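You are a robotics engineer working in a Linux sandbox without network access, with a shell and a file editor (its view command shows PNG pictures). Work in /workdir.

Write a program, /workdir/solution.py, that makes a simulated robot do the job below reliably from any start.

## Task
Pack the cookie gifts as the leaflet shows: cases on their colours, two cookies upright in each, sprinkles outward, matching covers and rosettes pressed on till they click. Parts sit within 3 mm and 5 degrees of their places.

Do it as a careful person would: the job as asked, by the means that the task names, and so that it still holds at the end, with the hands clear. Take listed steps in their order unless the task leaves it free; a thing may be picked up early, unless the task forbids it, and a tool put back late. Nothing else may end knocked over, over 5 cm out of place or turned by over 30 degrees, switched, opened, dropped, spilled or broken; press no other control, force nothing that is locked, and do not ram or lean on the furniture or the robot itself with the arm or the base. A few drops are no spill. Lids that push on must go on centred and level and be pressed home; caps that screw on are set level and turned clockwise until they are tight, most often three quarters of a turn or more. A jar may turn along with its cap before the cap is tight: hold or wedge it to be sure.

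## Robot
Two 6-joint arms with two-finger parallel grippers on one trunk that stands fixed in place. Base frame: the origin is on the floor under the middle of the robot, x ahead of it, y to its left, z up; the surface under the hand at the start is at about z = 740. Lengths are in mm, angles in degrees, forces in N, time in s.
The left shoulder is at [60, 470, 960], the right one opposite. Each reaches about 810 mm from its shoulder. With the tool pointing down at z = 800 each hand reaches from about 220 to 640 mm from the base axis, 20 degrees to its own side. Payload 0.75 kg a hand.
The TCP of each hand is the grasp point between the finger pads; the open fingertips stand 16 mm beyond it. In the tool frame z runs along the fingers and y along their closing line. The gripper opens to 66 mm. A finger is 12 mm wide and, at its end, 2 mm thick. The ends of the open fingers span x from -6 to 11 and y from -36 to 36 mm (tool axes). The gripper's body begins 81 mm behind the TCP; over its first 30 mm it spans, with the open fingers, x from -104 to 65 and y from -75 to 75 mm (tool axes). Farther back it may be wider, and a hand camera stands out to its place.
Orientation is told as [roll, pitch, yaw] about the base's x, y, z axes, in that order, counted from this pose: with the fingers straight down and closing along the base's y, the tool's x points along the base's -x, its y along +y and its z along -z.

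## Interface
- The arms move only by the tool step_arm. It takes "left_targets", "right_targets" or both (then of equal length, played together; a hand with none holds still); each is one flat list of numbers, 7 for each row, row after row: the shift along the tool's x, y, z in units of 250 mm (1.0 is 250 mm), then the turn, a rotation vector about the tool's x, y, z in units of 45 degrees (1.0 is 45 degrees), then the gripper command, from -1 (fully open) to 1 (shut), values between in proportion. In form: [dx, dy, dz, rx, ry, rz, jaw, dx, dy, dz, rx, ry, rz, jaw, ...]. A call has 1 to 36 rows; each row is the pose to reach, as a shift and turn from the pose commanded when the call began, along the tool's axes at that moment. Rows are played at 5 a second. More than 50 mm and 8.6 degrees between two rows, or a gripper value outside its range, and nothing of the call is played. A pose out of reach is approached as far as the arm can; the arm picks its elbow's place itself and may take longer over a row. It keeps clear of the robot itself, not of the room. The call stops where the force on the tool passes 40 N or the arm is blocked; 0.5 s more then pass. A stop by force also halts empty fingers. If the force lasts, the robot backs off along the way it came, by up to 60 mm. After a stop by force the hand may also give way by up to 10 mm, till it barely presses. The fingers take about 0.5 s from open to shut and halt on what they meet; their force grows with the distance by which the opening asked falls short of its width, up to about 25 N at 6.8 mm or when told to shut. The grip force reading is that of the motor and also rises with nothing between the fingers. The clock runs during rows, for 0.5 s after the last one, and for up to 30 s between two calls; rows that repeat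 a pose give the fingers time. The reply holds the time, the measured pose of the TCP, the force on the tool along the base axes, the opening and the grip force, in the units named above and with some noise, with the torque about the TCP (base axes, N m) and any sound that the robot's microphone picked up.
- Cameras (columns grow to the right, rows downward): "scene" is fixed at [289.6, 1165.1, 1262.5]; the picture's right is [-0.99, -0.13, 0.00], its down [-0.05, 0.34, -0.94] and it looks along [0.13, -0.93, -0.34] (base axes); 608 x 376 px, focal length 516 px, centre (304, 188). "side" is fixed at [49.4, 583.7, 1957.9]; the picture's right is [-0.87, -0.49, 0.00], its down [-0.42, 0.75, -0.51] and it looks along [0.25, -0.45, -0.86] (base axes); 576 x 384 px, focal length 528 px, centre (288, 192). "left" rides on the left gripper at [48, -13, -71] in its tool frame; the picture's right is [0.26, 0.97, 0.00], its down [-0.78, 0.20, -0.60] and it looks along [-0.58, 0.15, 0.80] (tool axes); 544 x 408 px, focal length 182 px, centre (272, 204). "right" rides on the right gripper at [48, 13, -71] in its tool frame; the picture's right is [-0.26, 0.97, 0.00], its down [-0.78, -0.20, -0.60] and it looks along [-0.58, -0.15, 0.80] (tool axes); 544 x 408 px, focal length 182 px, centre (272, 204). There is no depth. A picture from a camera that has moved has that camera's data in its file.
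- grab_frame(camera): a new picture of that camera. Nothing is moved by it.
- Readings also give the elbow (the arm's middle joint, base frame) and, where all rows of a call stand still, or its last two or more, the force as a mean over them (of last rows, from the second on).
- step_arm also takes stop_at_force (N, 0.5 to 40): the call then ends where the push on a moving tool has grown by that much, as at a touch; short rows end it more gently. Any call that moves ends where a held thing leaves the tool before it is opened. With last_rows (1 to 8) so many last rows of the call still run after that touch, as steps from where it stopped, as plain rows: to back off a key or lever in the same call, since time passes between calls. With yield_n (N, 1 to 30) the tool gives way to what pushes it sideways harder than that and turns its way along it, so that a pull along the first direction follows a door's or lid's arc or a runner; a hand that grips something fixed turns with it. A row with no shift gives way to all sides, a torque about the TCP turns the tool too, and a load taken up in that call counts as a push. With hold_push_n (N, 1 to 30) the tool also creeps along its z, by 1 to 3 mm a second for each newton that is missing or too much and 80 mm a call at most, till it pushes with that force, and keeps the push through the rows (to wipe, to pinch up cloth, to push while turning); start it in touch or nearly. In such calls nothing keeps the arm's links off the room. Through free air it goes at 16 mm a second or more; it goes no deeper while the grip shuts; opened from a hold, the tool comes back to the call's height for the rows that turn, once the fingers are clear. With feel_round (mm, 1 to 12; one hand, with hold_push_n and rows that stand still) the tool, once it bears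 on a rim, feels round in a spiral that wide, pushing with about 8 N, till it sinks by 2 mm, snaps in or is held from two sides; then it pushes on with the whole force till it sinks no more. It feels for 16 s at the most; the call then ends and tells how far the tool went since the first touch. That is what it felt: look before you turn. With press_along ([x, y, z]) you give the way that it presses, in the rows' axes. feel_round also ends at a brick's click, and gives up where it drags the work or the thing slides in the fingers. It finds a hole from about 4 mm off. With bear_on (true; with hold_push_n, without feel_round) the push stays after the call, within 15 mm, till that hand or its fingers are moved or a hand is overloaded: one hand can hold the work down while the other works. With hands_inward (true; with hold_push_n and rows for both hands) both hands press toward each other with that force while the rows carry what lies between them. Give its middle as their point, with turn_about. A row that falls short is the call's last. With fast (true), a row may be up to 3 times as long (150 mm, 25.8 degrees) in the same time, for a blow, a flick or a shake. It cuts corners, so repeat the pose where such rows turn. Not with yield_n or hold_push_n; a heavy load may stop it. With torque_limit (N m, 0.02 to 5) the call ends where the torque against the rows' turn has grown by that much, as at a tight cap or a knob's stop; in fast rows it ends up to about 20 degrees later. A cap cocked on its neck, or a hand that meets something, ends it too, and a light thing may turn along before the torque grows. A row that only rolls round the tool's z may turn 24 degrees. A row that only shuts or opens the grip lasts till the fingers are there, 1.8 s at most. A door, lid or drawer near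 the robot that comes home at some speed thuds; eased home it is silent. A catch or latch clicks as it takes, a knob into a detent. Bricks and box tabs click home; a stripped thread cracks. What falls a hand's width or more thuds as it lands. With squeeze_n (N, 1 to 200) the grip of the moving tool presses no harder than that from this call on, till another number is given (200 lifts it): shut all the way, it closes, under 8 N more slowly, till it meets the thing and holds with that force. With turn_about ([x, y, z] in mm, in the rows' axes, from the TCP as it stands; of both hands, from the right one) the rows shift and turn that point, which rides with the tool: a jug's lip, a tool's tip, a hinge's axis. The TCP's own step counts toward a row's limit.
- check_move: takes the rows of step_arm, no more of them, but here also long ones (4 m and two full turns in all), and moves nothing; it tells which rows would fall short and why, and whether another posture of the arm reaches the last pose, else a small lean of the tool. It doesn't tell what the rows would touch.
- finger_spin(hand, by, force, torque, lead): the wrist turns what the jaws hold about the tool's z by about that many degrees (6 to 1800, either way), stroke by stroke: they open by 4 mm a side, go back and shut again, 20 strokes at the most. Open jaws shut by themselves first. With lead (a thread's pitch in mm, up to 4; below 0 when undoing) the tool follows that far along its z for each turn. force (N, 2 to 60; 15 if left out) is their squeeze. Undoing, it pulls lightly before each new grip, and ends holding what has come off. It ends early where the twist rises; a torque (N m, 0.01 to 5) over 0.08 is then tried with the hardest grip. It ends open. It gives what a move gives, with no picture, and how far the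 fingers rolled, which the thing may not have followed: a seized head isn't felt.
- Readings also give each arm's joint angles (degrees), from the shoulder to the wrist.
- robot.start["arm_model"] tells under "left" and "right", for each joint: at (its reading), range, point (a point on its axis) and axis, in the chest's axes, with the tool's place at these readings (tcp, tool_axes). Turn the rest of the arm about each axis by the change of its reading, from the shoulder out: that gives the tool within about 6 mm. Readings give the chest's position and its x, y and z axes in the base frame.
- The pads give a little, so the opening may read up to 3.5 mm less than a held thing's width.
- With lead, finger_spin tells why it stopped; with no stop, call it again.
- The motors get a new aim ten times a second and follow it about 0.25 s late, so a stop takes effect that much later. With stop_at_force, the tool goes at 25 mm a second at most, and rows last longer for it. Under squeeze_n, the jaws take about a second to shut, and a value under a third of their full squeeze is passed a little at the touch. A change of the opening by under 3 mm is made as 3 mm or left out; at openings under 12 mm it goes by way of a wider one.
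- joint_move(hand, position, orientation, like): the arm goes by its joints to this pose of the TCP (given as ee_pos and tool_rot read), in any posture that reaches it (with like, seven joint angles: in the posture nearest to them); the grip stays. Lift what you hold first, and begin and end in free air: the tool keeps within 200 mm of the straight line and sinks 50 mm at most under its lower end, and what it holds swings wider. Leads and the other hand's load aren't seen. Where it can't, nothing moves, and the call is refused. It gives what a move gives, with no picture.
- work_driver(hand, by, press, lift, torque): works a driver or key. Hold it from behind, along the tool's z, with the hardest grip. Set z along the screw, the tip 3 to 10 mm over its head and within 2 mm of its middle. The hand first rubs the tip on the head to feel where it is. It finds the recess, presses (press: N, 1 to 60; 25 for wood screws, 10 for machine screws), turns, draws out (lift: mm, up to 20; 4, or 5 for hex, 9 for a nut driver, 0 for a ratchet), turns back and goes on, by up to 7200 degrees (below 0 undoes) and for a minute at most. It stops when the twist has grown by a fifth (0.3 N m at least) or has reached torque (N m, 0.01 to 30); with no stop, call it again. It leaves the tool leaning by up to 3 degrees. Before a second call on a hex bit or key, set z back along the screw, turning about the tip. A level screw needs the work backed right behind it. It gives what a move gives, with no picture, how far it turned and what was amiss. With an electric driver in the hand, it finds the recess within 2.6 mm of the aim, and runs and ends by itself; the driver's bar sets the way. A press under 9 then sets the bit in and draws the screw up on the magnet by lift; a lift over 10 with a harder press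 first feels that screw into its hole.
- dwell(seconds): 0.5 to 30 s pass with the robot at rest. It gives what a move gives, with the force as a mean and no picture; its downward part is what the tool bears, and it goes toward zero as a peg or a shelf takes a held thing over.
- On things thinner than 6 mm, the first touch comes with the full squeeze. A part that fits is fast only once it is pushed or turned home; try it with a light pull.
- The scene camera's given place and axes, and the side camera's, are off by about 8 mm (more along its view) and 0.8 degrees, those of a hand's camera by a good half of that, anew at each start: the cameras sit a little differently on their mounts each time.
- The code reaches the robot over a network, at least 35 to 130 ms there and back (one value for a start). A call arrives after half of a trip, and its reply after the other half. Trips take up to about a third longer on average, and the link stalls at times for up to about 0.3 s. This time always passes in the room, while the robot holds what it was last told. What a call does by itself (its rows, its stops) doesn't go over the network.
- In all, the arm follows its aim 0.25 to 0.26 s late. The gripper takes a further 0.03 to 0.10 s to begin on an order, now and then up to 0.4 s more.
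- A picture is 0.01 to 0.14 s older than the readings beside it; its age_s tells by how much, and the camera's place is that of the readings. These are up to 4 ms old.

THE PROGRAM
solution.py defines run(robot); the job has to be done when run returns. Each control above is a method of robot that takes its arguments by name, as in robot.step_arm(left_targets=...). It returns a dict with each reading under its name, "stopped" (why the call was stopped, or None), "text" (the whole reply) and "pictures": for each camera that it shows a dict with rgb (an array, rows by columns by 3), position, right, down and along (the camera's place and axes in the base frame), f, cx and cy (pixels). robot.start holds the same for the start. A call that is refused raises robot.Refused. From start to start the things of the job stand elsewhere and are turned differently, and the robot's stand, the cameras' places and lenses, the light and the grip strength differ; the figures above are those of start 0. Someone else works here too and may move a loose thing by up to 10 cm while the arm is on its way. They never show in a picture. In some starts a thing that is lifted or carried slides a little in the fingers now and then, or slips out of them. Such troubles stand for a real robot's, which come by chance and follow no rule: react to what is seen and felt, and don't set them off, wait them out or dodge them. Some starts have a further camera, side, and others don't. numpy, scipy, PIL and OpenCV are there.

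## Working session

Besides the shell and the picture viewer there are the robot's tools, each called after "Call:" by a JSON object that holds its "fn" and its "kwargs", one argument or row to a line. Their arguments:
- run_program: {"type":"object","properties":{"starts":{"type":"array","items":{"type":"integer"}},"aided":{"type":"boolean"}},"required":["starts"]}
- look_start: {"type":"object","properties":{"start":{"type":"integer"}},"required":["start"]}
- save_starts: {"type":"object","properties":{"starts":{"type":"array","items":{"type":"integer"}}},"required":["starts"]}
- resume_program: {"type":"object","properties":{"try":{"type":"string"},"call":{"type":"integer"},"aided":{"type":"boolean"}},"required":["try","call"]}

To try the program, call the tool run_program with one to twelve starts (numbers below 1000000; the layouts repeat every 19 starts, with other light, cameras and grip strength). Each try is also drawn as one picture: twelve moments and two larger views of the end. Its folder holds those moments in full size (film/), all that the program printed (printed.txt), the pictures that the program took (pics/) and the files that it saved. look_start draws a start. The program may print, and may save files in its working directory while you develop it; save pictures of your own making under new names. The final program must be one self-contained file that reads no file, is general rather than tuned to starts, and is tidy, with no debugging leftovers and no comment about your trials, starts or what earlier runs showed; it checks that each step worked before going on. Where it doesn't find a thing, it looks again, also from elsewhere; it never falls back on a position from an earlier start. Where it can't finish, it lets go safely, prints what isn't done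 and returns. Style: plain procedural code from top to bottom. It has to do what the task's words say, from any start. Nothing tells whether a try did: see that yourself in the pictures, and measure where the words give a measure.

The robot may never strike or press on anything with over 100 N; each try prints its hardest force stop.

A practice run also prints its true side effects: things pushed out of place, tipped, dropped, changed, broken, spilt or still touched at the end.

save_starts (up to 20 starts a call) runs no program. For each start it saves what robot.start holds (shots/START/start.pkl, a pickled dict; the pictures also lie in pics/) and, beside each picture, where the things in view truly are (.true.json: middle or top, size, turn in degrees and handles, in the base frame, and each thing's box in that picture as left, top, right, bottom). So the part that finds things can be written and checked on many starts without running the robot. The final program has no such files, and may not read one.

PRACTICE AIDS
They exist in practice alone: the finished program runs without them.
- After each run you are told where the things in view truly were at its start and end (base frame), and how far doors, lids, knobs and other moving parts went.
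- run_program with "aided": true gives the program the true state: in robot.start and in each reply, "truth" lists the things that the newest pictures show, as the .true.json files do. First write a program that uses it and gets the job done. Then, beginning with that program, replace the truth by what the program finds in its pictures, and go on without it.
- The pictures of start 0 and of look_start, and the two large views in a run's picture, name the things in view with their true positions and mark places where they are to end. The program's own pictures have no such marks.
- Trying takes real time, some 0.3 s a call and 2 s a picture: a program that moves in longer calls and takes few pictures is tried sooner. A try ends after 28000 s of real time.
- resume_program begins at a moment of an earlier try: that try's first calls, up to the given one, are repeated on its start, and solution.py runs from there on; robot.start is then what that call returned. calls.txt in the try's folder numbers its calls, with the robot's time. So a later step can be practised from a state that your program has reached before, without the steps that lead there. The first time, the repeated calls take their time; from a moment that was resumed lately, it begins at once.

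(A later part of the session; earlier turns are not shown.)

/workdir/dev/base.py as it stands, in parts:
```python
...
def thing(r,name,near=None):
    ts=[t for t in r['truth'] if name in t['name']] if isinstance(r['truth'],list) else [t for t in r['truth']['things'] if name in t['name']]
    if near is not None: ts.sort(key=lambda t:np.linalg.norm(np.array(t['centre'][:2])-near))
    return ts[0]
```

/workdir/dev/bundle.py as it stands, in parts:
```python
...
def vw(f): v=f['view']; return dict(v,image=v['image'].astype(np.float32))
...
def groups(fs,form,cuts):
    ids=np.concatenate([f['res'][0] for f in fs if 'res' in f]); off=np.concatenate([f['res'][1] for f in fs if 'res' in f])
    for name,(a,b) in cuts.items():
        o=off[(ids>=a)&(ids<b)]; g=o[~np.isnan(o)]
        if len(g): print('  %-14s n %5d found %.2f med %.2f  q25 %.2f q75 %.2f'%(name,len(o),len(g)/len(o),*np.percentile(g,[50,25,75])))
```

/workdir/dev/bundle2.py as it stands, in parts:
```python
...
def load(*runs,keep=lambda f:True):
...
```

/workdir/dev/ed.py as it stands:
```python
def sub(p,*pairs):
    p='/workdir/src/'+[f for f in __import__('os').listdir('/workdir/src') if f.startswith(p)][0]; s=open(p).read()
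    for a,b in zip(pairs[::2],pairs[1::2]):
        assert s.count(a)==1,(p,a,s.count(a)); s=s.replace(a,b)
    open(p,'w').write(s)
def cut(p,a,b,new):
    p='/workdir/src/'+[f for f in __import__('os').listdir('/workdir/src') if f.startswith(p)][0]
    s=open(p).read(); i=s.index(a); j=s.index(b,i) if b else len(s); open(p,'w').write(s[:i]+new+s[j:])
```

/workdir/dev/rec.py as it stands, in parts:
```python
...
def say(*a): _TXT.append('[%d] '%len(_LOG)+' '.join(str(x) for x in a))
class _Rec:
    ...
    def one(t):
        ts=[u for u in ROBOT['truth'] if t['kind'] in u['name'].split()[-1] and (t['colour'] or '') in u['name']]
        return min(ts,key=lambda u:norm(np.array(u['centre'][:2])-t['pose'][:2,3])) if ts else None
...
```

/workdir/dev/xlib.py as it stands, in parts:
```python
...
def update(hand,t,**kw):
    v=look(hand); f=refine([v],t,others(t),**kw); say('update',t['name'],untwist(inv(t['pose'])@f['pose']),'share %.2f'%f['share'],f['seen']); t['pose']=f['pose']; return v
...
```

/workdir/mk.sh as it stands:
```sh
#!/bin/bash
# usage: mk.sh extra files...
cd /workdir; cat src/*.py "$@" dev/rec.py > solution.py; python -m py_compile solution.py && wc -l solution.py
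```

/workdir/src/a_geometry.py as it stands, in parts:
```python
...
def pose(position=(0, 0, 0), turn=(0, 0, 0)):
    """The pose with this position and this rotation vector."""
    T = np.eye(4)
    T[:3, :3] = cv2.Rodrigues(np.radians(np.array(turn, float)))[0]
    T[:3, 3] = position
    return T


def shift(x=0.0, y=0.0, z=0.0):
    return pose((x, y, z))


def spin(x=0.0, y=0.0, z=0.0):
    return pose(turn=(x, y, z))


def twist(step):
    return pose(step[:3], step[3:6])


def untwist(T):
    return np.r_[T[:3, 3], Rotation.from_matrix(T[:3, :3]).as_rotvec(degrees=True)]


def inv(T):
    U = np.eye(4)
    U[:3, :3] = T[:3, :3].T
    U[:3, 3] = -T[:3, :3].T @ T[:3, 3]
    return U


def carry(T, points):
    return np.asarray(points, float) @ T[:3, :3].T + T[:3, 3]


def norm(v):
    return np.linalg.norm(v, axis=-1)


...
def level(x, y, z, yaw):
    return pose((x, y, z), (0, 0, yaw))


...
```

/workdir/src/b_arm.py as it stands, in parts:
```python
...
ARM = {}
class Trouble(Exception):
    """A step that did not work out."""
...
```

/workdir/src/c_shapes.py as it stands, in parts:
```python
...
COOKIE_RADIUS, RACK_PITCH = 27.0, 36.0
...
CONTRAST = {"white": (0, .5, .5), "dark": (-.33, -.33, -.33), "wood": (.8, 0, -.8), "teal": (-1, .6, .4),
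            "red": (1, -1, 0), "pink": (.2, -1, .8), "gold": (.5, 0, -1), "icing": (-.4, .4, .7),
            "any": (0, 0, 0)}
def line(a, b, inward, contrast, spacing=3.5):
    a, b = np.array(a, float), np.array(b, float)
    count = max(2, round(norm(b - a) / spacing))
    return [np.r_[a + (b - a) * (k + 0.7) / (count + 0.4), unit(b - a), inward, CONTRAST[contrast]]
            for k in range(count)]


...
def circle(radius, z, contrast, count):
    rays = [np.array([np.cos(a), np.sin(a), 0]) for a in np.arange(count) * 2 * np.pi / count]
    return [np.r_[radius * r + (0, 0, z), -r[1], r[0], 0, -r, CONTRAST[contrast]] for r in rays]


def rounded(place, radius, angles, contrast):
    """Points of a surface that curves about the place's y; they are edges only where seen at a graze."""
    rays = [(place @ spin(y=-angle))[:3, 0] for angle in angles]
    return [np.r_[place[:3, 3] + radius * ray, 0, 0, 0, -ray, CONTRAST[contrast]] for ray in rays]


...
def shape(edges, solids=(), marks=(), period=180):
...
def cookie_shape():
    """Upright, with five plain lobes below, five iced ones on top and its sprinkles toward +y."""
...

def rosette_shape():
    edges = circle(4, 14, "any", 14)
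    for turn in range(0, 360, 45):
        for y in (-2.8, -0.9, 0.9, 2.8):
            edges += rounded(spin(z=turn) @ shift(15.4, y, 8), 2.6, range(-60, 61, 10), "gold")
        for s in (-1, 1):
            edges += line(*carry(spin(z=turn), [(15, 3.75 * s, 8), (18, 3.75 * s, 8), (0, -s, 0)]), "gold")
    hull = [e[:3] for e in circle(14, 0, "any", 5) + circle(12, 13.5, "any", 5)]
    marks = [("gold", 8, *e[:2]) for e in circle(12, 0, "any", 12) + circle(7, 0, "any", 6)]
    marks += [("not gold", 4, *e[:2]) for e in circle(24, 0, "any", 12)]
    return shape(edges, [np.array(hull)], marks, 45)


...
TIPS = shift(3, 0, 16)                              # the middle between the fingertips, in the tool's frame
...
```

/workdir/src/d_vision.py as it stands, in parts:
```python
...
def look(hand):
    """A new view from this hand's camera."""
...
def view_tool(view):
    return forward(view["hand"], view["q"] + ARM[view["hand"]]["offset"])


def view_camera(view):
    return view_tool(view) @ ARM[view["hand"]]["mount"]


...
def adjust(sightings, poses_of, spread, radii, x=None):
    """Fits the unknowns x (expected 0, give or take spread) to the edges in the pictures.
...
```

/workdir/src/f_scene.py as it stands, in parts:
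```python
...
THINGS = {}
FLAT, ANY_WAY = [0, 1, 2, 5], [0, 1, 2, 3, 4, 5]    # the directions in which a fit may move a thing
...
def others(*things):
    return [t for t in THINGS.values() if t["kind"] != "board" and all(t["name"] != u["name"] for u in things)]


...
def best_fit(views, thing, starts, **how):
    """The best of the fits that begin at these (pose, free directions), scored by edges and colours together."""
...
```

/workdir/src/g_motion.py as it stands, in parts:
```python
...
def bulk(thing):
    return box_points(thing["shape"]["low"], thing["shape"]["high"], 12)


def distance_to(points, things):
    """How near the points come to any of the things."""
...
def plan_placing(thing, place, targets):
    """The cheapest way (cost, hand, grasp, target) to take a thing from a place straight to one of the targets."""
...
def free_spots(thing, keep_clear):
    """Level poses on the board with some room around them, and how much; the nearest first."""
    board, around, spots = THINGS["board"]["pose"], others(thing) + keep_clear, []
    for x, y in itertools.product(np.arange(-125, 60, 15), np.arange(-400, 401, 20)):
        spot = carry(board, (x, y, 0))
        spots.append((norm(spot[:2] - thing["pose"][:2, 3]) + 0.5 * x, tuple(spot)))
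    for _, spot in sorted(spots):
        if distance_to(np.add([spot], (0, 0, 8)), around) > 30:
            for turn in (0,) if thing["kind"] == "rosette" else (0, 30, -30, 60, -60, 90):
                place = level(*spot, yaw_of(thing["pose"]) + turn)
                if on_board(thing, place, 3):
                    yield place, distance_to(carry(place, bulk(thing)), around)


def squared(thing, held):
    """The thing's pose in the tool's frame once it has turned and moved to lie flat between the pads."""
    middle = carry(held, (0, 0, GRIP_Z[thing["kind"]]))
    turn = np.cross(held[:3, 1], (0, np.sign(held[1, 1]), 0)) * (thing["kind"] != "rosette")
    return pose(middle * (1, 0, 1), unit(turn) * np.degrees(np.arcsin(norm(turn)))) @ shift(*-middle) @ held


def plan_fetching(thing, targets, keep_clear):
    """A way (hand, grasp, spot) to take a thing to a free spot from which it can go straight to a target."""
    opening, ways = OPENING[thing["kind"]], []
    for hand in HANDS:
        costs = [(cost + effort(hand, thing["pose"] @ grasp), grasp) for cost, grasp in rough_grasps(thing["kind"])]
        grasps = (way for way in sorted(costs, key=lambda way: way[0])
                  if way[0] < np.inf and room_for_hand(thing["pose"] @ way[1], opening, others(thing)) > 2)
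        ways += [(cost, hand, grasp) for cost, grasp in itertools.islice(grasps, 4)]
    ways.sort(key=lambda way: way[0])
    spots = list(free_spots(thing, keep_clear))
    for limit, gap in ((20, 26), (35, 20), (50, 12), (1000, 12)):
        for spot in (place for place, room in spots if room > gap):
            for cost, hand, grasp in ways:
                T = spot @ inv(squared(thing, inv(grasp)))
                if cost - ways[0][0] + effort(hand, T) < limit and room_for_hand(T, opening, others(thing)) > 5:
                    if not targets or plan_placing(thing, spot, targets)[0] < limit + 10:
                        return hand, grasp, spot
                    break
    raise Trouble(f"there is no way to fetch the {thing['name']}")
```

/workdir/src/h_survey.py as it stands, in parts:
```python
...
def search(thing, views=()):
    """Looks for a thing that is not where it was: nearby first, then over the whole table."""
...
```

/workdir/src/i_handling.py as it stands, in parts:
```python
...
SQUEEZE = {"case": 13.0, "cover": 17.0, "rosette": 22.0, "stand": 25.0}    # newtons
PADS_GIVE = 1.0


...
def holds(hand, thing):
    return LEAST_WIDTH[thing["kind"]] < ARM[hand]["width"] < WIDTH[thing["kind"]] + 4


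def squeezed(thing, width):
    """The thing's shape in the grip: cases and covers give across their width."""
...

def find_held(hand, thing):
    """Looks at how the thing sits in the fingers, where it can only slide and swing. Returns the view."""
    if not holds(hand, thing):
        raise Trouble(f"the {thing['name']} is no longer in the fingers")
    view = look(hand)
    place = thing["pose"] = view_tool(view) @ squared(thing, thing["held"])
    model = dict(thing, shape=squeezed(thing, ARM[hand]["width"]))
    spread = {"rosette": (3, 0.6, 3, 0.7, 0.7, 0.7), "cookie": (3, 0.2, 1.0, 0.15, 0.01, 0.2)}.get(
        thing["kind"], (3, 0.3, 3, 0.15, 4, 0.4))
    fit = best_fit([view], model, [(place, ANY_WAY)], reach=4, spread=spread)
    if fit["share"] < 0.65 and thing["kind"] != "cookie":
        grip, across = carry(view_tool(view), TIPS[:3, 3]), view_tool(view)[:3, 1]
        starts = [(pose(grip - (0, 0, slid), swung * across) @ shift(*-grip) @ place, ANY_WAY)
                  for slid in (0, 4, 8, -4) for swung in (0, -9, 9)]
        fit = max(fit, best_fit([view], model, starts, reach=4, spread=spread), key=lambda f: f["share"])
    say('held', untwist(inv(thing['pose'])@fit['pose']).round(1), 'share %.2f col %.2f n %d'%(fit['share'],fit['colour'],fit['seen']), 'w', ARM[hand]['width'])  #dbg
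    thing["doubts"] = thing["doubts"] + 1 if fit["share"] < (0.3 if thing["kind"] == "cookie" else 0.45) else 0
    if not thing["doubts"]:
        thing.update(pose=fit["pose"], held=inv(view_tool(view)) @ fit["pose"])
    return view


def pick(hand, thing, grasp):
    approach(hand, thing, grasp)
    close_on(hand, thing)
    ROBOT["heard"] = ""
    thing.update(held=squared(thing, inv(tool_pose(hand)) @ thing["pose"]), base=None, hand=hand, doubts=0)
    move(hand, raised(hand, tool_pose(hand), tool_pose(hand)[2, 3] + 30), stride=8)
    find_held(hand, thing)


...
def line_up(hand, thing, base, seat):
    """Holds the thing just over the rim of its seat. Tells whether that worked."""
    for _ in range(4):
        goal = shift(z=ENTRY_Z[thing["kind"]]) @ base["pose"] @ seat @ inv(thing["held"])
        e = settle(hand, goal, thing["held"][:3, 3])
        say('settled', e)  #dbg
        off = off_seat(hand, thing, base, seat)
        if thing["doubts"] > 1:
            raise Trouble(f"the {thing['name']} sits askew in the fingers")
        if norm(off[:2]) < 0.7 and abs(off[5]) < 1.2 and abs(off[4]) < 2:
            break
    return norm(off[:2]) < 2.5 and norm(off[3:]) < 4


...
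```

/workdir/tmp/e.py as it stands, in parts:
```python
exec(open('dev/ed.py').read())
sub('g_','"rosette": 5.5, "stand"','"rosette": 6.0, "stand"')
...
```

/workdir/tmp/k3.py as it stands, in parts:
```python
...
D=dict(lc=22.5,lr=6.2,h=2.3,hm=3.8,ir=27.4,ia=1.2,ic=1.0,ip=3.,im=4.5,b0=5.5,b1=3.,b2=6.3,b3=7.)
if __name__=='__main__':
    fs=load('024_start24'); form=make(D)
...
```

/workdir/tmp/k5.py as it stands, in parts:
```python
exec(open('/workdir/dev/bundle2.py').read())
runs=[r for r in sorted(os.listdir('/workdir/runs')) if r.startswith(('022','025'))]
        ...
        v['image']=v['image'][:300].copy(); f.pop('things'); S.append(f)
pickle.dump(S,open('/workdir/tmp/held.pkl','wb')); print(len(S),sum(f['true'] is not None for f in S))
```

```bash
cd /workdir && cat > tmp/k6.py <<'EOF'
exec(open('/workdir/dev/bundle2.py').read())
S=pickle.load(open('/workdir/tmp/held.pkl','rb'))
def shape2(lobe_c='wood',tip_r=26.5,ys=(-2.1,-.7,.7,2.1),yi=(-2.1,-.7,.7,2.1)):
    middle, edges = shift(0, -1, COOKIE_RADIUS), []
    for lobe in (middle @ spin(y=around) @ shift(22.8) for around in range(18, 163, 36)):
        for y in ys:
            edges += rounded(lobe @ shift(y=y), 6.1, range(-70, 71, 10), lobe_c)
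        for rim in (lobe @ spin(y=angle) @ shift(6.1, y) for angle in range(-75, 76, 25) for y in (-3, 3)):
            edges.append(np.r_[rim[:3, 3], rim[:3, 2], -rim[:3, 0], CONTRAST["any"]])
    n1=len(edges)
    for lobe in (middle @ spin(y=around) @ shift(tip_r-4.5) for around in range(198, 343, 36)):
        for y in yi:
            edges += rounded(lobe @ shift(y=y), 6.1, range(-40, 41, 10), "icing")
    n2=len(edges)
    for around in range(196, 345, 4):
        wave = np.radians(10 * (around - 270))
        rim = middle @ spin(y=around) @ pose((26.5 + 1.1 * np.cos(wave), 0, 0), (0, 22 * np.sin(wave), 0)) @ spin(x=90)
        edges += rounded(rim @ shift(z=-3), 0.8, range(-90, -20, 10), "any")
        edges += rounded(rim @ shift(z=2.7), 0.8, range(30, 91, 10), "any")
    for y in (-3.2, 3.7):
        border = carry(middle, [(-26, y, 3.8), (-14, y, 1.2), (8, y, 6), (26, y, 6.5)])
        edges += [e for a, b in zip(border, border[1:]) for e in line(a, b, (0, 0, 1), "icing", 2.5)]
    solids = [carry(middle @ spin(x=90), [e[:3] for z in (-half, half) for e in circle(radius, z, "any", 10)])
              for radius, half in ((26, 1.8), (22.5, 2.7))]
    f=shape(edges, solids, []); f['cuts']=(n1,n2); return f
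def fit(f,form,dx,spread=(3,.2,1,.15,.01,.2),reach=4):
    v=vw(f); P=v['tool']@f['H']@shift(dx)
    x,C,ft=adjust([(v,form,f['solids'])],lambda x:[inv(v['camera'])@P@twist(x)],np.array(spread),np.geomspace(max(3,reach*182/110),2.5,5))
    return P@twist(x),ft[0,0]/ft[0,1],C[0,0]**.5
def camside(f): return np.sign((inv(f['view']['tool']@f['H'])@f['view']['camera'])[0,3])
def report(form,**k):
    R=[]
    for f in S:
        if f['true'] is None: continue
        s=camside(f); o=[fit(f,form,dx,**k) for dx in (0,-2,2)]
        R.append([s]+[-s*carry(inv(P),f['true'])[0] for P,_,_ in o]+[o[0][1],o[0][2],-s*carry(inv(f['view']['tool']@f['H']),f['true'])[0]])
    R=np.array(R)
    for s in (-1,1):
        r=R[R[:,0]==s]; print(' side',s,len(r),'mean',r[:,1:4].mean(0),'sd',r[:,1:4].std(0),'share',np.percentile(r[:,4],[1,5,50]),'doubt',np.percentile(r[:,5],[50,95]),'prior %.2f %.2f'%(r[:,6].mean(),r[:,6].std()))
    return R
if __name__=='__main__':
    print('old'); report(cookie_shape()); print('new'); report(shape2())
EOF
time python tmp/k6.py
```

```text
old
 side -1 156 mean [-0.11  1.43 -1.16] sd [0.96 1.13 0.95] share [0.29 0.4  0.58] doubt [0.36 0.58] prior 0.10 0.77
 side 1 148 mean [-0.84 -1.83  0.47] sd [0.88 1.01 1.38] share [0.3  0.46 0.62] doubt [0.4  0.61] prior -0.08 0.72
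new
 side -1 156 mean [ 0.03  1.07 -0.84] sd [0.91 0.89 0.86] share [0.29 0.39 0.55] doubt [0.37 0.58] prior 0.10 0.77
 side 1 148 mean [-0.99 -1.77  0.18] sd [0.79 0.73 1.25] share [0.27 0.44 0.6 ] doubt [0.35 0.55] prior -0.08 0.72
real	0m34.979s
user	0m56.716s
sys	0m5.825s
```

```bash
cd /workdir && cat > tmp/k7.py <<'EOF'
__name__='x'; exec(open('/workdir/tmp/k6.py').read())
def tips(which,r=22.8,ys=(-2.1,-1.4,-.7,0,.7,1.4,2.1)):
    middle, edges = shift(0, -1, COOKIE_RADIUS), []
    for around,c in which:
        for y in ys: edges+=rounded(middle@spin(y=around)@shift(r,y),6.1,range(-70,71,10),c)
    return shape(edges)
A=tips([(18,'wood'),(162,'wood')]); B=tips([(-18,'icing'),(198,'icing')],22)
R=[]
for f in S:
    s=camside(f); v=vw(f); P0=v['tool']@f['H']; row=[s,-s*carry(inv(P0),f['true'])[0] if f['true'] is not None else np.nan]
    for form in (A,B):
        g=dict(form); keep=form['points'][:,0]*s>0
        for k in ('points','along','inward','contrast'): g[k]=form[k][keep]
        x,C,ft=adjust([(v,g,f['solids'])],lambda x:[inv(v['camera'])@P0@shift(x[0])],np.array([3.]),np.geomspace(9,2.5,5))
        row+=[-s*x[0],ft[0,0],ft[0,1]]
    R.append(row)
R=np.array(R)
for s in (-1,1):
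    r=R[(R[:,0]==s)&~np.isnan(R[:,1])]
    for nm,k in (('orange',2),('icing',5)):
        e=r[:,k]-r[:,1]; ok=r[:,k+1]>=4; print(s,nm,'n',len(r),'ok',ok.sum(),'err',np.percentile(e[ok],[1,5,25,50,75,95,99]),'sd %.2f'%e[ok].std(),'seen',np.percentile(r[:,k+2],[0,50,100]))
    d=r[:,2]-r[:,5]; print('  diff',np.percentile(d,[1,5,25,50,75,95,99]))
last=None
for f,r in zip(S,R):
    k=(f['run'][-2:],f['name'][-1])
    if k!=last: print('\n',*k,'%+d'%r[0],end=' ') if k[0] in('32','33','49') else None
    last=k
    if k[0] in('32','33','49'): print('| %.1f %.1f (%.1f)'%(r[2],r[5],r[1]),end='')
EOF
time python tmp/k7.py
```

```text
-1 orange n 156 ok 146 err [-0.52 -0.29  0.15  0.54  0.84  1.35  1.81] sd 0.51 seen [0. 7. 7.]
-1 icing n 156 ok 144 err [-2.22 -2.   -1.51 -1.05 -0.63 -0.25  0.13] sd 0.56 seen [ 7.  7. 14.]
  diff [-1.22  0.77  1.32  1.59  1.76  2.    2.45]
1 orange n 148 ok 132 err [-0.85 -0.67 -0.2   0.24  0.6   1.37  2.01] sd 0.67 seen [0. 7. 7.]
1 icing n 148 ok 144 err [0.16 0.69 1.24 1.61 2.05 2.79 3.34] sd 0.71 seen [7. 7. 7.]
  diff [-2.42 -2.02 -1.65 -1.42 -1.21 -0.85  1.22]

 32 6 +1 | -0.4 0.8 (nan)| -0.5 1.0 (-0.6)| -0.5 1.0 (-0.6)| -0.0 0.9 (0.2)
 32 3 -1 | 0.8 -0.9 (nan)| 0.7 -0.9 (0.2)| 0.4 -0.8 (-0.5)| 0.0 -0.9 (-0.3)
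 32 5 +1 | 0.6 1.4 (nan)| 0.3 1.7 (0.3)| 0.3 1.4 (0.4)| 0.2 1.4 (0.5)| -0.0 1.3 (-0.2)
 32 4 -1 | 0.3 -1.3 (nan)| 0.3 -1.1 (0.8)| 0.4 -1.4 (0.7)| 0.3 -1.4 (0.1)
 32 1 +1 | 0.1 1.9 (nan)| 0.5 2.0 (-1.8)| -0.0 2.0 (-0.1)| -0.1 2.0 (-0.8)| -0.0 2.0 (-0.2)| -0.0 2.0 (-0.2)
 32 2 -1 | 0.7 -1.0 (nan)| 0.9 -0.7 (-0.3)| 0.8 -0.7 (-0.0)| 0.9 -0.6 (-0.2)| 0.6 -1.0 (-0.8)
 33 6 +1 | 0.0 1.5 (nan)| 0.2 1.5 (-0.1)| -0.1 1.5 (0.7)| -0.0 1.5 (0.5)
 33 3 -1 | 0.6 -0.8 (nan)| 0.8 -0.9 (-1.0)| 0.5 -0.5 (-0.0)| 0.5 -0.4 (-0.4)| 0.0 -0.9 (0.7)
 33 2 -1 | 0.7 -1.1 (nan)| 0.8 -0.8 (-1.1)| 0.5 -0.7 (-0.5)| 0.0 -0.9 (-1.0)
 33 4 -1 | 1.5 -0.2 (nan)| 1.6 -0.4 (0.8)| 1.3 -0.4 (0.9)| 1.4 -0.4 (1.1)| 1.4 -0.4 (0.4)| 1.2 -0.4 (0.9)
 33 1 +1 | -0.1 1.6 (nan)| 0.0 1.6 (-0.7)| -0.2 1.6 (-0.8)| -0.2 1.6 (-0.5)| -0.1 1.6 (-0.5)
 49 6 -1 | 0.4 -1.1 (nan)| 0.6 -1.1 (-0.7)| 0.4 -0.8 (-1.0)| 0.4 -1.1 (-0.7)
 49 3 +1 | 0.1 1.6 (nan)| 0.3 1.7 (-0.2)| 0.1 1.7 (-1.1)| 0.2 1.6 (-0.3)
 49 5 -1 | -1.8 0.0 (nan)| -1.8 0.0 (-1.3)| -1.8 0.0 (-1.8)| -1.7 0.0 (nan)| -2.0 0.0 (nan)| -1.8 -0.7 (nan)| -2.0 -0.1 (nan)| -1.7 -0.9 (nan)| -1.9 0.0 (nan)| -1.7 0.0 (nan)| -1.8 0.0 (nan)| -1.7 0.0 (nan)| -1.9 -0.4 (nan)
real	0m2.413s
user	0m2.486s
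sys	0m0.119s
```

```bash
cd /workdir && cat > tmp/k8.py <<'EOF'
__name__='x'; exec(open('/workdir/tmp/k6.py').read())
def cookie_end(side,ro=22.4,ri=(23.1,20.3)):
    edges=[]
    for around,radius,c in ((18,ro,'wood'),(-18,ri[int(side>0)],'icing')):
        for y in np.arange(-3,1.1,.8): edges+=rounded(shift(0,y,COOKIE_RADIUS)@spin(z=90-90*side)@spin(y=around)@shift(radius),6.1,range(-70,71,10),c)
    return shape(edges)
F={s:cookie_end(s) for s in (-1,1)}
R=[]
for f in S:
    s=camside(f); v=vw(f); P0=v['tool']@f['H']; c=inv(P0)@v['camera']; row=[s,np.degrees(np.arctan2(s*c[0,3]-28,c[2,3]-27))]
    for dx in (0,-2.5,2.5):
        P1=P0@shift(dx)
        x,C,ft=adjust([(v,F[s],f['solids'])],lambda x:[inv(v['camera'])@P1@pose((x[0],0,0),(0,x[1],0))],np.array([3.,2.5]),np.geomspace(10,2.5,5))
        P=P1@pose((x[0],0,0),(0,x[1],0)); row+=[s*carry(inv(P),f['true'])[0] if f['true'] is not None else np.nan,s*x[1],ft[0,0]/max(ft[0,1],1)]
    R.append(row)
R=np.array(R); q=[1,5,25,50,75,95,99]
for s in (-1,1):
    r=R[(R[:,0]==s)&~np.isnan(R[:,2])]
    for k in (2,5,8): print(s,'err',np.percentile(r[:,k],q),'sd %.2f'%r[:,k].std(),'roll',np.percentile(r[:,k+1],q),'share',np.percentile(r[:,k+2],[1,5,25]))
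    for a,b in ((-30,0),(0,7),(7,12),(12,20),(20,45)):
        t=r[(r[:,1]>=a)&(r[:,1]<b)]
        if len(t): print('   graze',a,b,len(t),'err %.2f %.2f roll %.2f %.2f'%(t[:,2].mean(),t[:,2].std(),t[:,3].mean(),t[:,3].std()))
for f,r in zip(S,R):
    if abs(r[2])>1.4 or abs(r[3])>3.5 or r[4]<.6: print(f['run'],f['n'],r[:5])
EOF
time python tmp/k8.py
```

```text
-1 err [-1.04 -0.75 -0.3   0.08  0.41  0.89  1.37] sd 0.51 roll [-0.66 -0.29  0.03  0.26  0.45  0.73  0.98] share [0.42 0.66 0.75]
-1 err [-5.26 -4.53 -1.25 -0.34  0.15  0.76  1.3 ] sd 1.65 roll [-1.06 -0.83 -0.53 -0.17  0.04  0.57  0.8 ] share [0.   0.25 0.5 ]
-1 err [-0.91 -0.66 -0.23  0.17  0.65  3.5   3.97] sd 1.02 roll [-0.06 -0.    0.43  0.72  0.9   1.16  1.45] share [0.   0.06 0.75]
   graze 0 7 17 err -0.20 0.49 roll 0.35 0.36
   graze 7 12 123 err 0.05 0.48 roll 0.25 0.32
   graze 12 20 16 err 0.52 0.52 roll 0.00 0.30
1 err [-1.18 -0.92 -0.37  0.01  0.44  1.26  1.86] sd 0.68 roll [-0.98 -0.85 -0.67 -0.41 -0.09  0.2   0.65] share [0.42 0.58 0.83]
1 err [-0.82 -0.68 -0.14  0.24  0.81  1.55  2.62] sd 0.77 roll [-0.2  -0.04  0.19  0.38  0.62  0.84  0.96] share [0.08 0.42 0.58]
1 err [-4.5  -2.79 -0.65 -0.22  0.16  1.    1.53] sd 1.08 roll [-1.64 -1.46 -1.18 -0.84 -0.53  0.    0.42] share [0.   0.17 0.83]
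   graze 0 7 26 err -0.12 0.56 roll -0.10 0.28
   graze 7 12 113 err 0.04 0.68 roll -0.41 0.37
   graze 12 20 9 err 0.79 0.48 roll -0.55 0.21
022_start19 282 [ 1.    9.39  1.73 -0.38  1.  ]
022_start20 305 [1.   6.43 1.46 0.14 1.  ]
022_start21 228 [ 1.   11.3  -0.37 -0.37  0.58]
022_start21 277 [ 1.   11.06  0.38 -0.11  0.5 ]
022_start21 301 [-1.    7.44 -1.29  0.03  0.42]
022_start21 305 [-1.    7.44 -0.74  0.03  0.5 ]
022_start22 221 [1.   9.52 1.98 0.35 0.42]
022_start22 283 [ 1.    9.68  1.17 -0.54  0.58]
022_start22 329 [ 1.    9.33 -2.6   0.47  1.  ]
022_start23 227 [ 1.   10.72  0.19 -0.33  0.5 ]
022_start29 183 [-1.    8.79   nan -0.03  0.58]
022_start29 290 [-1.   10.76  1.44  0.61  0.83]
025_start25 253 [-1.    9.86 -0.41  0.05  0.42]
025_start28 195 [-1.    5.99  0.15 -0.58  0.56]
025_start28 216 [ 1.    7.19 -1.05 -0.2   0.33]
025_start28 240 [1.   7.42 0.32 0.01 0.42]
025_start31 193 [ 1.   10.33  0.74 -0.28  0.42]
025_start32 233 [-1.    3.98   nan  0.4   0.5 ]
025_start32 258 [ 1.   12.29   nan -0.69  0.58]
025_start32 261 [ 1.   12.29  1.98 -0.84  1.  ]
025_start32 268 [ 1.   12.29  0.5  -0.32  0.5 ]
025_start32 274 [ 1.   12.29  1.2  -0.36  0.58]
025_start32 277 [ 1.   12.29  0.57 -0.35  0.58]
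025_start33 243 [-1.   12.55  1.54 -0.29  0.75]
025_start33 315 [ 1.   12.41  0.78 -0.42  0.58]
025_start35 275 [ 1.    8.93 -0.66 -0.36  0.58]
025_start35 310 [-1.    9.26  0.14  0.25  0.58]
025_start37 226 [-1.   10.21   nan  0.02  0.58]
025_start37 278 [ 1.    9.73   nan -0.68  0.58]
025_start49 210 [-1.   11.89 -0.09  0.31  0.42]
real	0m4.354s
user	0m4.379s
sys	0m0.144s
```

```bash
cd /workdir && cat > tmp/s2.py <<'EOF'
import pickle,sys,os,numpy as np
np.set_printoptions(precision=1,suppress=True,linewidth=200)
exec(open('/workdir/src/a_geometry.py').read())
H={'case':12,'cookie':27,'cover':26,'rosette':7}
runs=[r for r in sorted(os.listdir('/workdir/runs')) if r.startswith(('022','025'))]; tot={}
for r in runs:
    D=pickle.load(open(f'/workdir/runs/{r}/log.pkl','rb')); last={}
    for f in D['fits']:
        if not f['held']: continue
        if f['kind'] not in H: continue
        T=D['log'][f['n']-1][2].get('truth',[]); c=carry(f['pose'],(0,0,H[f['kind']]))
        ks=[u for u in T if u['name'].split()[-1]==f['kind']]
        if not ks: continue
        u=min(ks,key=lambda u:norm(u['centre']-c))
        if norm(u['centre']-c)>25: continue
        loc=carry(inv(f['view']['tool']),u['centre']); fl=carry(inv(f['view']['tool']),c)
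        p=last.get(f['name']); 
        if p and p[0]==f['n']: last[f['name']]=(f['n'],loc,u['tilt'],fl); continue
        tot[f['kind']]=tot.get(f['kind'],0)+1
        if p and f['n']-p[0]<12 and (abs(loc-p[1])[[0,2]].max()>2.6 or (abs(u['tilt']-p[2])>3 and f['kind']!='xx')):
            print(r[-2:],f['n'],f['name'],'true',loc-p[1],'tilt',p[2],u['tilt'],'fit',fl-p[3],'z',u['centre'][2],'w',f['view']['width'])
        last[f['name']]=(f['n'],loc,u['tilt'],fl)
print(tot)
EOF
python tmp/s2.py
```

```text
19 95 pink case true [ 5.1 -3.3  2. ] tilt 0 1 fit [-0.3 -0.2 -0. ] z 813.0 w 49.0
19 152 red case true [-4.6  2.4 -2.2] tilt 0 1 fit [ 0.1 -0.1 -0. ] z 813.0 w 49.0
19 255 cookie 1 true [11.5 -2.  -0.8] tilt 89 90 fit [ 0.1 -0.   1.9] z 860.0 w 8.2
19 282 cookie 4 true [-8.6 -2.4  0.1] tilt 90 90 fit [-0.9  0.   4.1] z 856.0 w 7.9
19 313 cookie 5 true [-8.9 -2.5  0.9] tilt 90 90 fit [-0.4 -0.1  5.2] z 857.0 w 8.2
19 338 pink cover true [-5.3 -6.6  1.9] tilt 0 1 fit [0.  0.  0.2] z 863.0 w 46.8
19 391 red cover true [-3.7  3.8  1.4] tilt 0 0 fit [ 0.1 -0.   0.2] z 866.0 w 46.8
20 107 pink case true [-2.8  2.9  0.5] tilt 0 1 fit [0.1 0.  0. ] z 811.0 w 48.0
20 209 cookie 3 true [ 1.6 -0.1  2.9] tilt 90 90 fit [ 0.8 -0.   3. ] z 811.0 w 8.0
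20 290 cookie 1 true [-9.2  1.9 -1.2] tilt 90 90 fit [-0.9 -0.1  3.8] z 856.0 w 8.0
20 323 cookie 4 true [12.1 -8.7  0.2] tilt 90 90 fit [0.  0.1 2.6] z 859.0 w 8.0
20 354 cookie 5 true [-11.    7.2   0.1] tilt 90 90 fit [-0. -0.  1.] z 856.0 w 8.0
20 382 pink cover true [ 5.3 -1.7 -0.6] tilt 0 0 fit [-0.1 -0.1  0.4] z 789.0 w 46.4
20 423 pink cover true [-1.4  0.5 -1. ] tilt 1 7 fit [ 0.9 -0.2 -0.9] z 867.0 w 49.8
20 427 pink cover true [ 1.2 -0.   0.2] tilt 7 1 fit [ 0.6  0.1 -0.6] z 814.0 w 49.8
20 447 teal cover true [ 3.4 -3.   0.8] tilt 0 0 fit [-0.  -0.  -0.1] z 867.0 w 46.4
20 481 red cover true [-4.  -4.5 -0.9] tilt 0 0 fit [ 0.1  0.  -0.1] z 869.0 w 46.4
20 509 rosette 2 true [2.7 6.3 1.3] tilt 2 2 fit [ 0.4 -0.1 -0.4] z 870.0 w 31.8
20 546 rosette 1 true [-2.8  1.9  0.2] tilt 1 1 fit [ 0.   0.  -0.1] z 873.0 w 33.0
20 573 rosette 3 true [ 1.5 -0.8 -3. ] tilt 17 1 fit [0.1 0.2 0.1] z 774.0 w 31.8
20 593 rosette 3 true [5.1 3.2 0.5] tilt 0 0 fit [ 0.4 -0.2 -1.4] z 872.0 w 32.6
21 169 red case true [-0.6  0.9  1.3] tilt 1 8 fit [-0.1  0.   2.4] z 776.0 w 51.4
21 386 pink cover true [-0.1  0.5 -0. ] tilt 7 1 fit [ 0. -0.  0.] z 789.0 w 46.6
21 464 red cover true [-0.2 -1.4 -0.7] tilt 9 1 fit [-0. -0.  0.] z 790.0 w 46.4
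21 482 red cover true [ 5.4 -1.2 -1.4] tilt 0 1 fit [-0.  -0.   0.2] z 869.0 w 46.4
22 43 teal case true [ 4.  -2.9 -0.6] tilt 0 1 fit [-0.4 -0.1  3.4] z 776.0 w 48.8
22 99 teal case true [-7.6  2.7 -0.6] tilt 1 1 fit [-0.1 -0.1 -0. ] z 811.0 w 48.8
22 108 teal case true [-0.8  0.2 -0.6] tilt 1 5 fit [-0.1 -0.   0.2] z 777.0 w 48.8
22 154 red case true [-3.6 -2.   2.1] tilt 0 0 fit [ 0.2  0.  -0.1] z 773.0 w 48.4
22 181 red case true [-1.  -0.2  0. ] tilt 1 6 fit [-0.2 -0.  -0.1] z 776.0 w 48.4
22 191 red case true [-0.7 -0.5  0.2] tilt 7 1 fit [ 0.  -0.  -0.1] z 786.0 w 48.0
22 215 cookie 6 true [-0.7  0.9  6.3] tilt 90 90 fit [-0.  -0.   4.6] z 844.0 w 8.0
22 221 cookie 6 true [ 2.4 -0.5 -7.6] tilt 90 90 fit [ 1.1  0.  -1.9] z 790.0 w 8.0
22 300 cookie 4 true [ -3.1 -11.1   9. ] tilt 90 90 fit [ 0.2 -0.   0.3] z 848.0 w 8.0
22 353 cookie 2 true [ -0.2 -15.4  10.4] tilt 90 90 fit [-1.2 -0.  -0.9] z 844.0 w 8.0
22 380 pink cover true [-0.   0.1  0.9] tilt 7 0 fit [-0.2  0.  -0. ] z 792.0 w 46.0
22 399 pink cover true [-4.3  1.2  8.4] tilt 0 2 fit [-2.5  0.   5.9] z 856.0 w 46.0
22 430 teal cover true [-1.1 -0.6  2.6] tilt 0 1 fit [-0.2 -0.1  0.3] z 866.0 w 46.0
22 456 red cover true [-0.4 -0.6 -0.3] tilt 9 1 fit [ 0.  -0.  -0.1] z 791.0 w 46.0
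22 475 red cover true [ 3.2 -0.9  1.8] tilt 0 0 fit [-0.  -0.  -0.2] z 865.0 w 46.0
22 841 rosette 2 true [-0.1  0.2  0.1] tilt 4 10 fit [-0.7  0.5  3.9] z 880.0 w 32.8
23 79 teal case true [-2.8 -0.7 -0.7] tilt 0 0 fit [-0.  -0.  -0.1] z 778.0 w 47.8
23 136 teal case true [-5.3  0.4  0.7] tilt 0 1 fit [-0.1 -0.1  0. ] z 812.0 w 47.7
23 270 cookie 1 true [9.8 8.2 2.7] tilt 89 89 fit [-1.3 -0.1  4.8] z 852.0 w 8.0
23 294 cookie 4 true [-8.6 -2.   1.5] tilt 89 90 fit [-0.2 -0.   2.1] z 857.0 w 8.0
23 319 cookie 5 true [7.8 2.3 1.2] tilt 91 90 fit [ 0.7 -0.  -0.7] z 851.0 w 8.0
23 401 red cover true [-0.7 -0.6  3.4] tilt 9 15 fit [-0.1  0.  -0.2] z 786.0 w 49.9
23 420 red cover true [ 3.1 -5.7  1.5] tilt 1 1 fit [ 0.   0.  -0.1] z 867.0 w 45.8
24 104 pink case true [ 3.8 -0.6 -5.5] tilt 1 1 fit [0.  0.1 0. ] z 813.0 w 48.8
24 129 teal case true [ 5.4 -1.7 -2.1] tilt 0 1 fit [ 0.   0.  -0.1] z 813.0 w 48.8
29 114 teal case true [ 0.9 -0.1 -0.5] tilt 1 6 fit [ 0.1 -0.  -0.7] z 776.0 w 48.6
29 122 teal case true [-1.7 -0.1  0.1] tilt 6 2 fit [ 0.1 -0.1 -0.1] z 785.0 w 48.6
29 262 cookie 1 true [3.7 3.2 0.9] tilt 90 90 fit [-0.7 -0.1  4.3] z 853.0 w 8.1
29 290 cookie 4 true [-2.7 -2.1  0.5] tilt 91 90 fit [-1.5  0.1  2.7] z 858.0 w 7.8
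29 321 cookie 5 true [3.2 3.3 2.4] tilt 90 90 fit [ 0.1 -0.1 -1.5] z 854.0 w 7.8
29 383 teal cover true [-5.5 -1.3 -2.4] tilt 0 0 fit [-0. -0.  0.] z 866.0 w 45.8
29 407 red cover true [ 0.1  1.3 -1. ] tilt 8 1 fit [ 0.1  0.  -0.1] z 789.0 w 46.0
25 83 teal case true [-0.1  3.8  0.2] tilt 0 8 fit [-2.6  0.4  0.3] z 776.0 w 52.2
25 247 cookie 1 true [ 4.3 -2.4 -0.7] tilt 90 91 fit [-1.3  0.1 -0.1] z 853.0 w 8.0
25 271 cookie 4 true [-3.2 -0.5 -1.8] tilt 89 90 fit [-0.6 -0.  -0.2] z 855.0 w 8.0
25 298 cookie 5 true [ 2.6  0.4 -2.7] tilt 90 91 fit [-0.2  0.   0.4] z 858.0 w 8.0
25 356 teal cover true [ 1.1 -0.3  0.4] tilt 10 1 fit [ 0.1  0.  -0.1] z 792.0 w 47.7
25 403 red cover true [-0.8 -2.6  4.2] tilt 0 1 fit [1.3 0.2 1.6] z 861.0 w 47.7
26 483 teal case true [ 3.7 -1.3  0.7] tilt 0 1 fit [ 0.   0.  -0.1] z 777.0 w 49.6
26 516 pink case true [-4.8  3.  -0.6] tilt 0 1 fit [-0.2  0.  -0. ] z 812.0 w 49.6
26 540 teal case true [-0.7  4.4 -2.9] tilt 0 1 fit [-0.1 -0.   0.1] z 814.0 w 49.6
26 583 red case true [-1.1 -4.3 -3. ] tilt 0 0 fit [ 0. -0.  0.] z 813.0 w 49.6
26 689 cookie 4 true [-5.8  4.9 -2.2] tilt 90 90 fit [ 1.5 -0.   0.2] z 856.0 w 8.0
26 721 cookie 1 true [6.3 0.3 0.2] tilt 90 90 fit [-1.1 -0.1 -0.5] z 853.0 w 8.0
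26 756 cookie 5 true [-4.9  3.9 -2.2] tilt 89 90 fit [ 0.6 -0.1  0.4] z 855.0 w 8.0
26 842 red cover true [2.6 1.7 0.8] tilt 0 0 fit [ 0.1 -0.   0. ] z 867.0 w 47.8
26 928 rosette 3 true [ 4.9  0.4 -2.6] tilt 2 1 fit [0.4 0.1 1.1] z 872.0 w 32.0
26 970 rosette 3 true [ 1.7  0.6 -2.6] tilt 1 1 fit [ 0.   0.  -0.2] z 873.0 w 32.8
27 101 pink case true [-5.3 -1.4 -2.3] tilt 1 1 fit [-0.  -0.1 -0. ] z 811.0 w 49.5
27 310 cookie 1 true [ 3.6  3.1 -0.7] tilt 89 91 fit [-0.  -0.  -0.1] z 854.0 w 7.9
27 337 cookie 2 true [ 3.   2.3 -0.6] tilt 89 90 fit [-0.1  0.  -0. ] z 854.0 w 7.9
27 464 rosette 3 true [ 1.2  0.3 -0.7] tilt 1 9 fit [-0.2  0.1  0.8] z 874.0 w 31.9
27 470 rosette 3 true [ 0.2 -0.1  0.7] tilt 9 1 fit [-0.3  0.1  0.6] z 839.0 w 31.9
28 280 cookie 1 true [3.9 4.5 0.6] tilt 90 90 fit [-0.1 -0.1  0.3] z 853.0 w 8.2
28 310 cookie 4 true [-2.8 -2.3  0.4] tilt 91 90 fit [ 0.8 -0.   0.3] z 854.0 w 8.2
28 336 cookie 2 true [2.6 4.7 0.3] tilt 89 90 fit [ 0. -0. -0.] z 851.0 w 8.2
28 360 pink cover true [4.3 2.8 1. ] tilt 0 14 fit [-0.5 -1.   3.6] z 791.0 w 51.9
28 378 pink cover true [-2.5  2.7  4.4] tilt 0 2 fit [ 0.2 -0.   3.4] z 863.0 w 47.6
28 409 teal cover true [-1.2  1.6  6. ] tilt 0 1 fit [ 0.9 -0.   3.8] z 860.0 w 47.6
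31 45 pink case true [2.8 1.  1.3] tilt 0 0 fit [-0.1  0.   0.1] z 777.0 w 49.5
31 62 teal case true [-0.  -0.6 -2.7] tilt 0 0 fit [0. 0. 0.] z 779.0 w 49.7
31 167 red case true [-1.7  0.6  2.9] tilt 0 1 fit [-0.  0.  0.] z 811.0 w 49.5
31 308 cookie 1 true [ 5.7  0.7 -0.8] tilt 89 90 fit [-0.8 -0.  -0. ] z 856.0 w 8.1
32 103 teal case true [4.5 3.5 2. ] tilt 0 1 fit [0.1 0.1 0.2] z 811.0 w 49.4
32 130 red case true [2.8 0.9 0.6] tilt 0 0 fit [ 0.1 -0.1 -0. ] z 811.0 w 49.6
32 297 cookie 2 true [-1.7 -9.6 -2.8] tilt 90 91 fit [ 0.9 -0.1 -0.1] z 857.0 w 8.0
32 342 pink cover true [-5.1  5.   0.2] tilt 0 0 fit [-0.1  0.   0.1] z 867.0 w 47.8
32 426 red cover true [-4.5  8.  -2.1] tilt 0 0 fit [-0.  -0.   0.1] z 867.0 w 47.8
32 495 rosette 2 true [-0.1 -0.6  0.4] tilt 0 9 fit [-0.2  0.1  0.6] z 845.0 w 31.9
32 501 rosette 2 true [-0.   0.1 -1.2] tilt 9 0 fit [ 0.1  0.  -0.2] z 840.0 w 31.9
32 529 rosette 1 true [2.9 3.  0. ] tilt 0 1 fit [-0.   0.1 -0.3] z 872.0 w 31.9
33 63 pink case true [-3.1  1.3  1.3] tilt 1 1 fit [ 0.1 -0.  -0.1] z 776.0 w 49.6
33 133 teal case true [-3.  -3.  -1.9] tilt 1 0 fit [-0.1  0.  -0.1] z 811.0 w 49.6
33 270 cookie 4 true [ 6.3 -5.5 -0.9] tilt 90 91 fit [ 1.2 -0.   0.2] z 854.0 w 8.2
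33 308 cookie 1 true [-5.  -2.1 -2. ] tilt 90 90 fit [-0.2 -0.   0.1] z 855.0 w 8.2
33 339 cookie 5 true [ 5.6 -4.6 -1.3] tilt 90 91 fit [ 0.2 -0.1  0.3] z 853.0 w 8.2
33 370 pink cover true [-0.4 -0.5 -2.8] tilt 0 0 fit [-0.  -0.   0.2] z 866.0 w 47.9
33 492 rosette 3 true [-0.7 -0.4  0.6] tilt 2 8 fit [ 0.2 -0.  -0.3] z 843.0 w 32.6
33 495 rosette 3 true [-2.6  3.6  1.2] tilt 8 17 fit [ 0.3  0.  -1. ] z 776.0 w 32.6
33 516 rosette 2 true [-0.8  5.1 -3.2] tilt 3 2 fit [ 0.2 -0.3 -0.1] z 872.0 w 33.0
34 43 teal case true [ 4.3 -0.1  0.1] tilt 0 0 fit [0.  0.1 0.1] z 778.0 w 49.6
34 282 cookie 1 true [-7.9 -3.1 -0.7] tilt 89 90 fit [-0.1 -0.   0. ] z 855.0 w 8.0
34 315 cookie 4 true [ 9.2  7.1 -1.6] tilt 91 91 fit [-0.   0.   0.2] z 855.0 w 8.0
34 339 cookie 5 true [-8.8 -7.5 -2.3] tilt 89 90 fit [-0.4  0.   0.4] z 852.0 w 8.0
34 367 pink cover true [-1.  -0.3  0. ] tilt 7 1 fit [0.1 0.  0.1] z 789.0 w 47.8
34 386 pink cover true [ 4.5 -2.1 -2.3] tilt 0 1 fit [ 0. -0.  0.] z 869.0 w 47.8
34 463 red cover true [ 1.2 -0.1  0. ] tilt 7 17 fit [-0.1  0.   0.1] z 789.0 w 53.4
34 482 red cover true [-1.9 -1.4 -3.1] tilt 0 0 fit [ 0.  0. -0.] z 869.0 w 47.8
35 43 teal case true [ 4.4  1.3 -1.4] tilt 0 0 fit [-0.1 -0.1  0. ] z 779.0 w 50.0
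35 294 cookie 5 true [-2.6 -2.7  2. ] tilt 91 90 fit [-0.4  0.   0.1] z 852.0 w 8.0
35 326 pink cover true [-1.6  2.4  4.5] tilt 1 1 fit [-0.  -0.   0.5] z 865.0 w 47.6
35 353 teal cover true [-0.5 -2.   0.5] tilt 8 1 fit [-0.1  0.  -0. ] z 791.0 w 48.0
35 477 rosette 3 true [-2.8 -2.  -1.9] tilt 1 1 fit [ 0.3 -0.   0.1] z 871.0 w 32.8
36 78 pink case true [4.3 4.4 2.2] tilt 0 1 fit [ 0.1  0.  -0.2] z 810.0 w 49.6
36 105 teal case true [ 2.9  0.8 -2.6] tilt 1 1 fit [ 0.1  0.  -0. ] z 775.0 w 49.6
36 148 red case true [-6.8  1.1  0.3] tilt 0 0 fit [ 0.  -0.   0.1] z 813.0 w 49.6
36 274 cookie 4 true [-4.1 14.3 -0.1] tilt 90 91 fit [ 1.3 -0.1  0.4] z 854.0 w 8.0
36 374 pink cover true [4.4 5.6 1.5] tilt 1 1 fit [ 0.3  0.  -0.1] z 866.0 w 47.6
36 407 teal cover true [-0.8  0.2  7.4] tilt 1 1 fit [-0.1  0.2  4.7] z 808.0 w 50.0
36 427 red cover true [-1.  -0.3 -0. ] tilt 7 1 fit [0. 0. 0.] z 791.0 w 47.6
36 446 red cover true [ 3.2 -7.4  0.5] tilt 0 1 fit [-0.1 -0.1  0.2] z 864.0 w 47.6
37 399 red cover true [ 0.5  0.6 -0.3] tilt 7 1 fit [0.1 0.1 0. ] z 790.0 w 47.7
{'case': 415, 'cookie': 493, 'cover': 219, 'rosette': 243}
```

```bash
cd /workdir && cp -r src src_v025 && cat > tmp/e1.py <<'EOF'
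exec(open('dev/ed.py').read())
sub('c_','''def rosette_shape():''','''def cookie_end_shape(side):
    """The end of a cookie at this side of its x, where an iced lobe stands over a plain one."""
    edges = []
    for around, radius, contrast in ((18, 22.4, "wood"), (-18, 20.3 if side > 0 else 23.1, "icing")):
        for y in np.linspace(-3, 1, 6):
            lobe = level(0, y, COOKIE_RADIUS, 90 - 90 * side) @ spin(y=around) @ shift(radius)
            edges += rounded(lobe, 6.1, range(-70, 71, 10), contrast)
    return shape(edges)


def rosette_shape():''')
cut('i_','def find_held(','def pick(','''def slips(thing, tool):
    """Other poses that a held thing may have slid or swung to."""
    place, grip = thing["pose"], carry(tool, TIPS[:3, 3])
    if thing["kind"] == "cookie":
        return [place @ shift(x) for x in (-2.5, 2.5)]
    return [pose(grip - (0, 0, slid), swung * tool[:3, 1]) @ shift(*-grip) @ place
            for slid in (0, 4, 8, -4) for swung in ((0,) if thing["kind"] == "rosette" else (0, -9, 9))]


def find_held(hand, thing):
    """Looks at how the thing sits in the fingers, where it can only slide and swing. Returns the view."""
    if not holds(hand, thing):
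        raise Trouble(f"the {thing['name']} is no longer in the fingers")
    view = look(hand)
    thing["pose"] = view_tool(view) @ squared(thing, thing["held"])
    if thing["kind"] == "cookie":
        form = cookie_end_shape(np.sign((inv(thing["pose"]) @ view_camera(view))[0, 3]))
    else:
        form = squeezed(thing, ARM[hand]["width"])
    model, how = dict(thing, shape=form), dict(reach=4.5, spread=HELD_SPREAD[thing["kind"]])
    fit = best_fit([view], model, [(thing["pose"], ANY_WAY)], **how)
    if fit["share"] < 0.65:
        restarts = [(place, ANY_WAY) for place in slips(thing, view_tool(view))]
        fit = max(fit, best_fit([view], model, restarts, **how), key=lambda f: f["share"] - 0.08 * (f is not fit))
    say('held', untwist(inv(thing['pose'])@fit['pose']).round(1), 'share %.2f col %.2f n %d'%(fit['share'],fit['colour'],fit['seen']), 'w', ARM[hand]['width'])  #dbg
    thing["doubts"] = thing["doubts"] + 1 if fit["share"] < 0.45 else 0
    if not thing["doubts"]:
        thing.update(pose=fit["pose"], held=inv(view_tool(view)) @ fit["pose"])
    return view


''')
sub('i_','''PADS_GIVE = 1.0
''','''HELD_SPREAD = {"case": (3, 0.3, 3, 0.15, 4, 0.4), "cookie": (3, 0.01, 0.01, 0.01, 1.5, 0.01),
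               "cover": (3, 0.3, 3, 0.15, 4, 0.4), "rosette": (3, 0.6, 3, 0.7, 0.7, 0.7)}
PADS_GIVE = 1.0
''','''        if thing["doubts"] > 1:
''','''        if thing["doubts"] > 1 and thing["kind"] != "cookie":
''')
sub('g_','''    board, around, spots = THINGS["board"]["pose"], others(thing) + keep_clear, []
''','''    board, around, spots = THINGS["board"]["pose"], others(thing), []
''','''        if distance_to(np.add([spot], (0, 0, 8)), around) > 30:''','''        if distance_to(np.add([spot], (0, 0, 8)), around + keep_clear) > 30:''',
'''                    yield place, distance_to(carry(place, bulk(thing)), around)''','''                    points = carry(place, bulk(thing))
                    yield place, min(distance_to(points, around), distance_to(points, keep_clear) - 12)''',
'''    for limit, gap in ((20, 26), (35, 20), (50, 12), (1000, 12)):''','''    for limit, gap, goals in ((20, 24, targets), (35, 16, targets), (50, 12, targets), (1000, 12, [])):''',
'''if not targets or plan_placing(thing, spot, targets)[0] < limit + 10:''','''if not goals or plan_placing(thing, spot, goals)[0] < limit + 10:''')
EOF
python tmp/e1.py && ./mk.sh && grep -h PLACED runs/025_*/say.txt | awk '{print}' | python -c "
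import sys,re,numpy as np
R={}
for l in sys.stdin:
    k=[w for w in ('case','cookie','cover','rosette') if w in l][0]
    v=[float(x) for x in re.search(r'\[([^\]]*)\] share',l[l.index('PLACED'):]).group(1).split()]; s=re.search(r'share (\S+) col (\S+) n (\d+)',l).groups()
    R.setdefault(k,[]).append([np.hypot(*v[:2]),v[2],np.hypot(*v[3:5]),abs(v[5])]+[float(x) for x in s])
np.set_printoptions(precision=2,suppress=True)
for k,r in R.items(): r=np.array(r); print(k,len(r),'xy z tilt yaw share col n'); print(np.percentile(r,[0,5,50,95,100],axis=0))
"
```

```text
1747 solution.py
case 36 xy z tilt yaw share col n
[[  0.1   -1.1    0.     0.     0.87   0.36 179.  ]
 [  0.19  -0.8    0.3    0.     0.9    0.44 186.  ]
 [  0.79   0.     0.82   0.1    0.95   0.81 198.  ]
 [  1.33   0.62   1.85   0.4    1.     0.96 204.  ]
 [  1.61   0.9    2.13   0.5    1.     0.99 204.  ]]
cookie 68 xy z tilt yaw share col n
[[  0.1   -1.6    0.14   0.     0.51   0.36 104.  ]
 [  0.5   -0.4    0.22   0.1    0.58   0.4  129.35]
 [  1.08   0.7    0.93   0.6    0.69   0.69 171.  ]
 [  1.81   1.6    3.09   2.06   0.8    0.87 256.85]
 [  2.4    2.4    3.97   3.5    0.85   0.96 266.  ]]
cover 33 xy z tilt yaw share col n
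[[  0.    -2.     0.     0.     0.66   0.9   62.  ]
 [  0.19  -0.98   0.21   0.     0.7    0.94  62.  ]
 [  0.81   0.6    0.91   0.2    0.88   0.99 104.  ]
 [  1.5    2.6    1.87   0.48   0.98   0.99 104.  ]
 [  1.56   3.2    2.06   0.6    1.     0.99 104.  ]]
rosette 33 xy z tilt yaw share col n
[[ 0.   -2.4   0.    0.    0.73  0.71 78.  ]
 [ 0.25 -1.92  0.12  0.    0.76  0.72 78.  ]
 [ 0.63 -0.7   0.61  0.4   0.89  0.87 78.  ]
 [ 1.3   0.42  1.43  1.48  0.94  0.93 82.  ]
 [ 1.62  1.2   2.09  2.    0.98  0.95 86.  ]]
```

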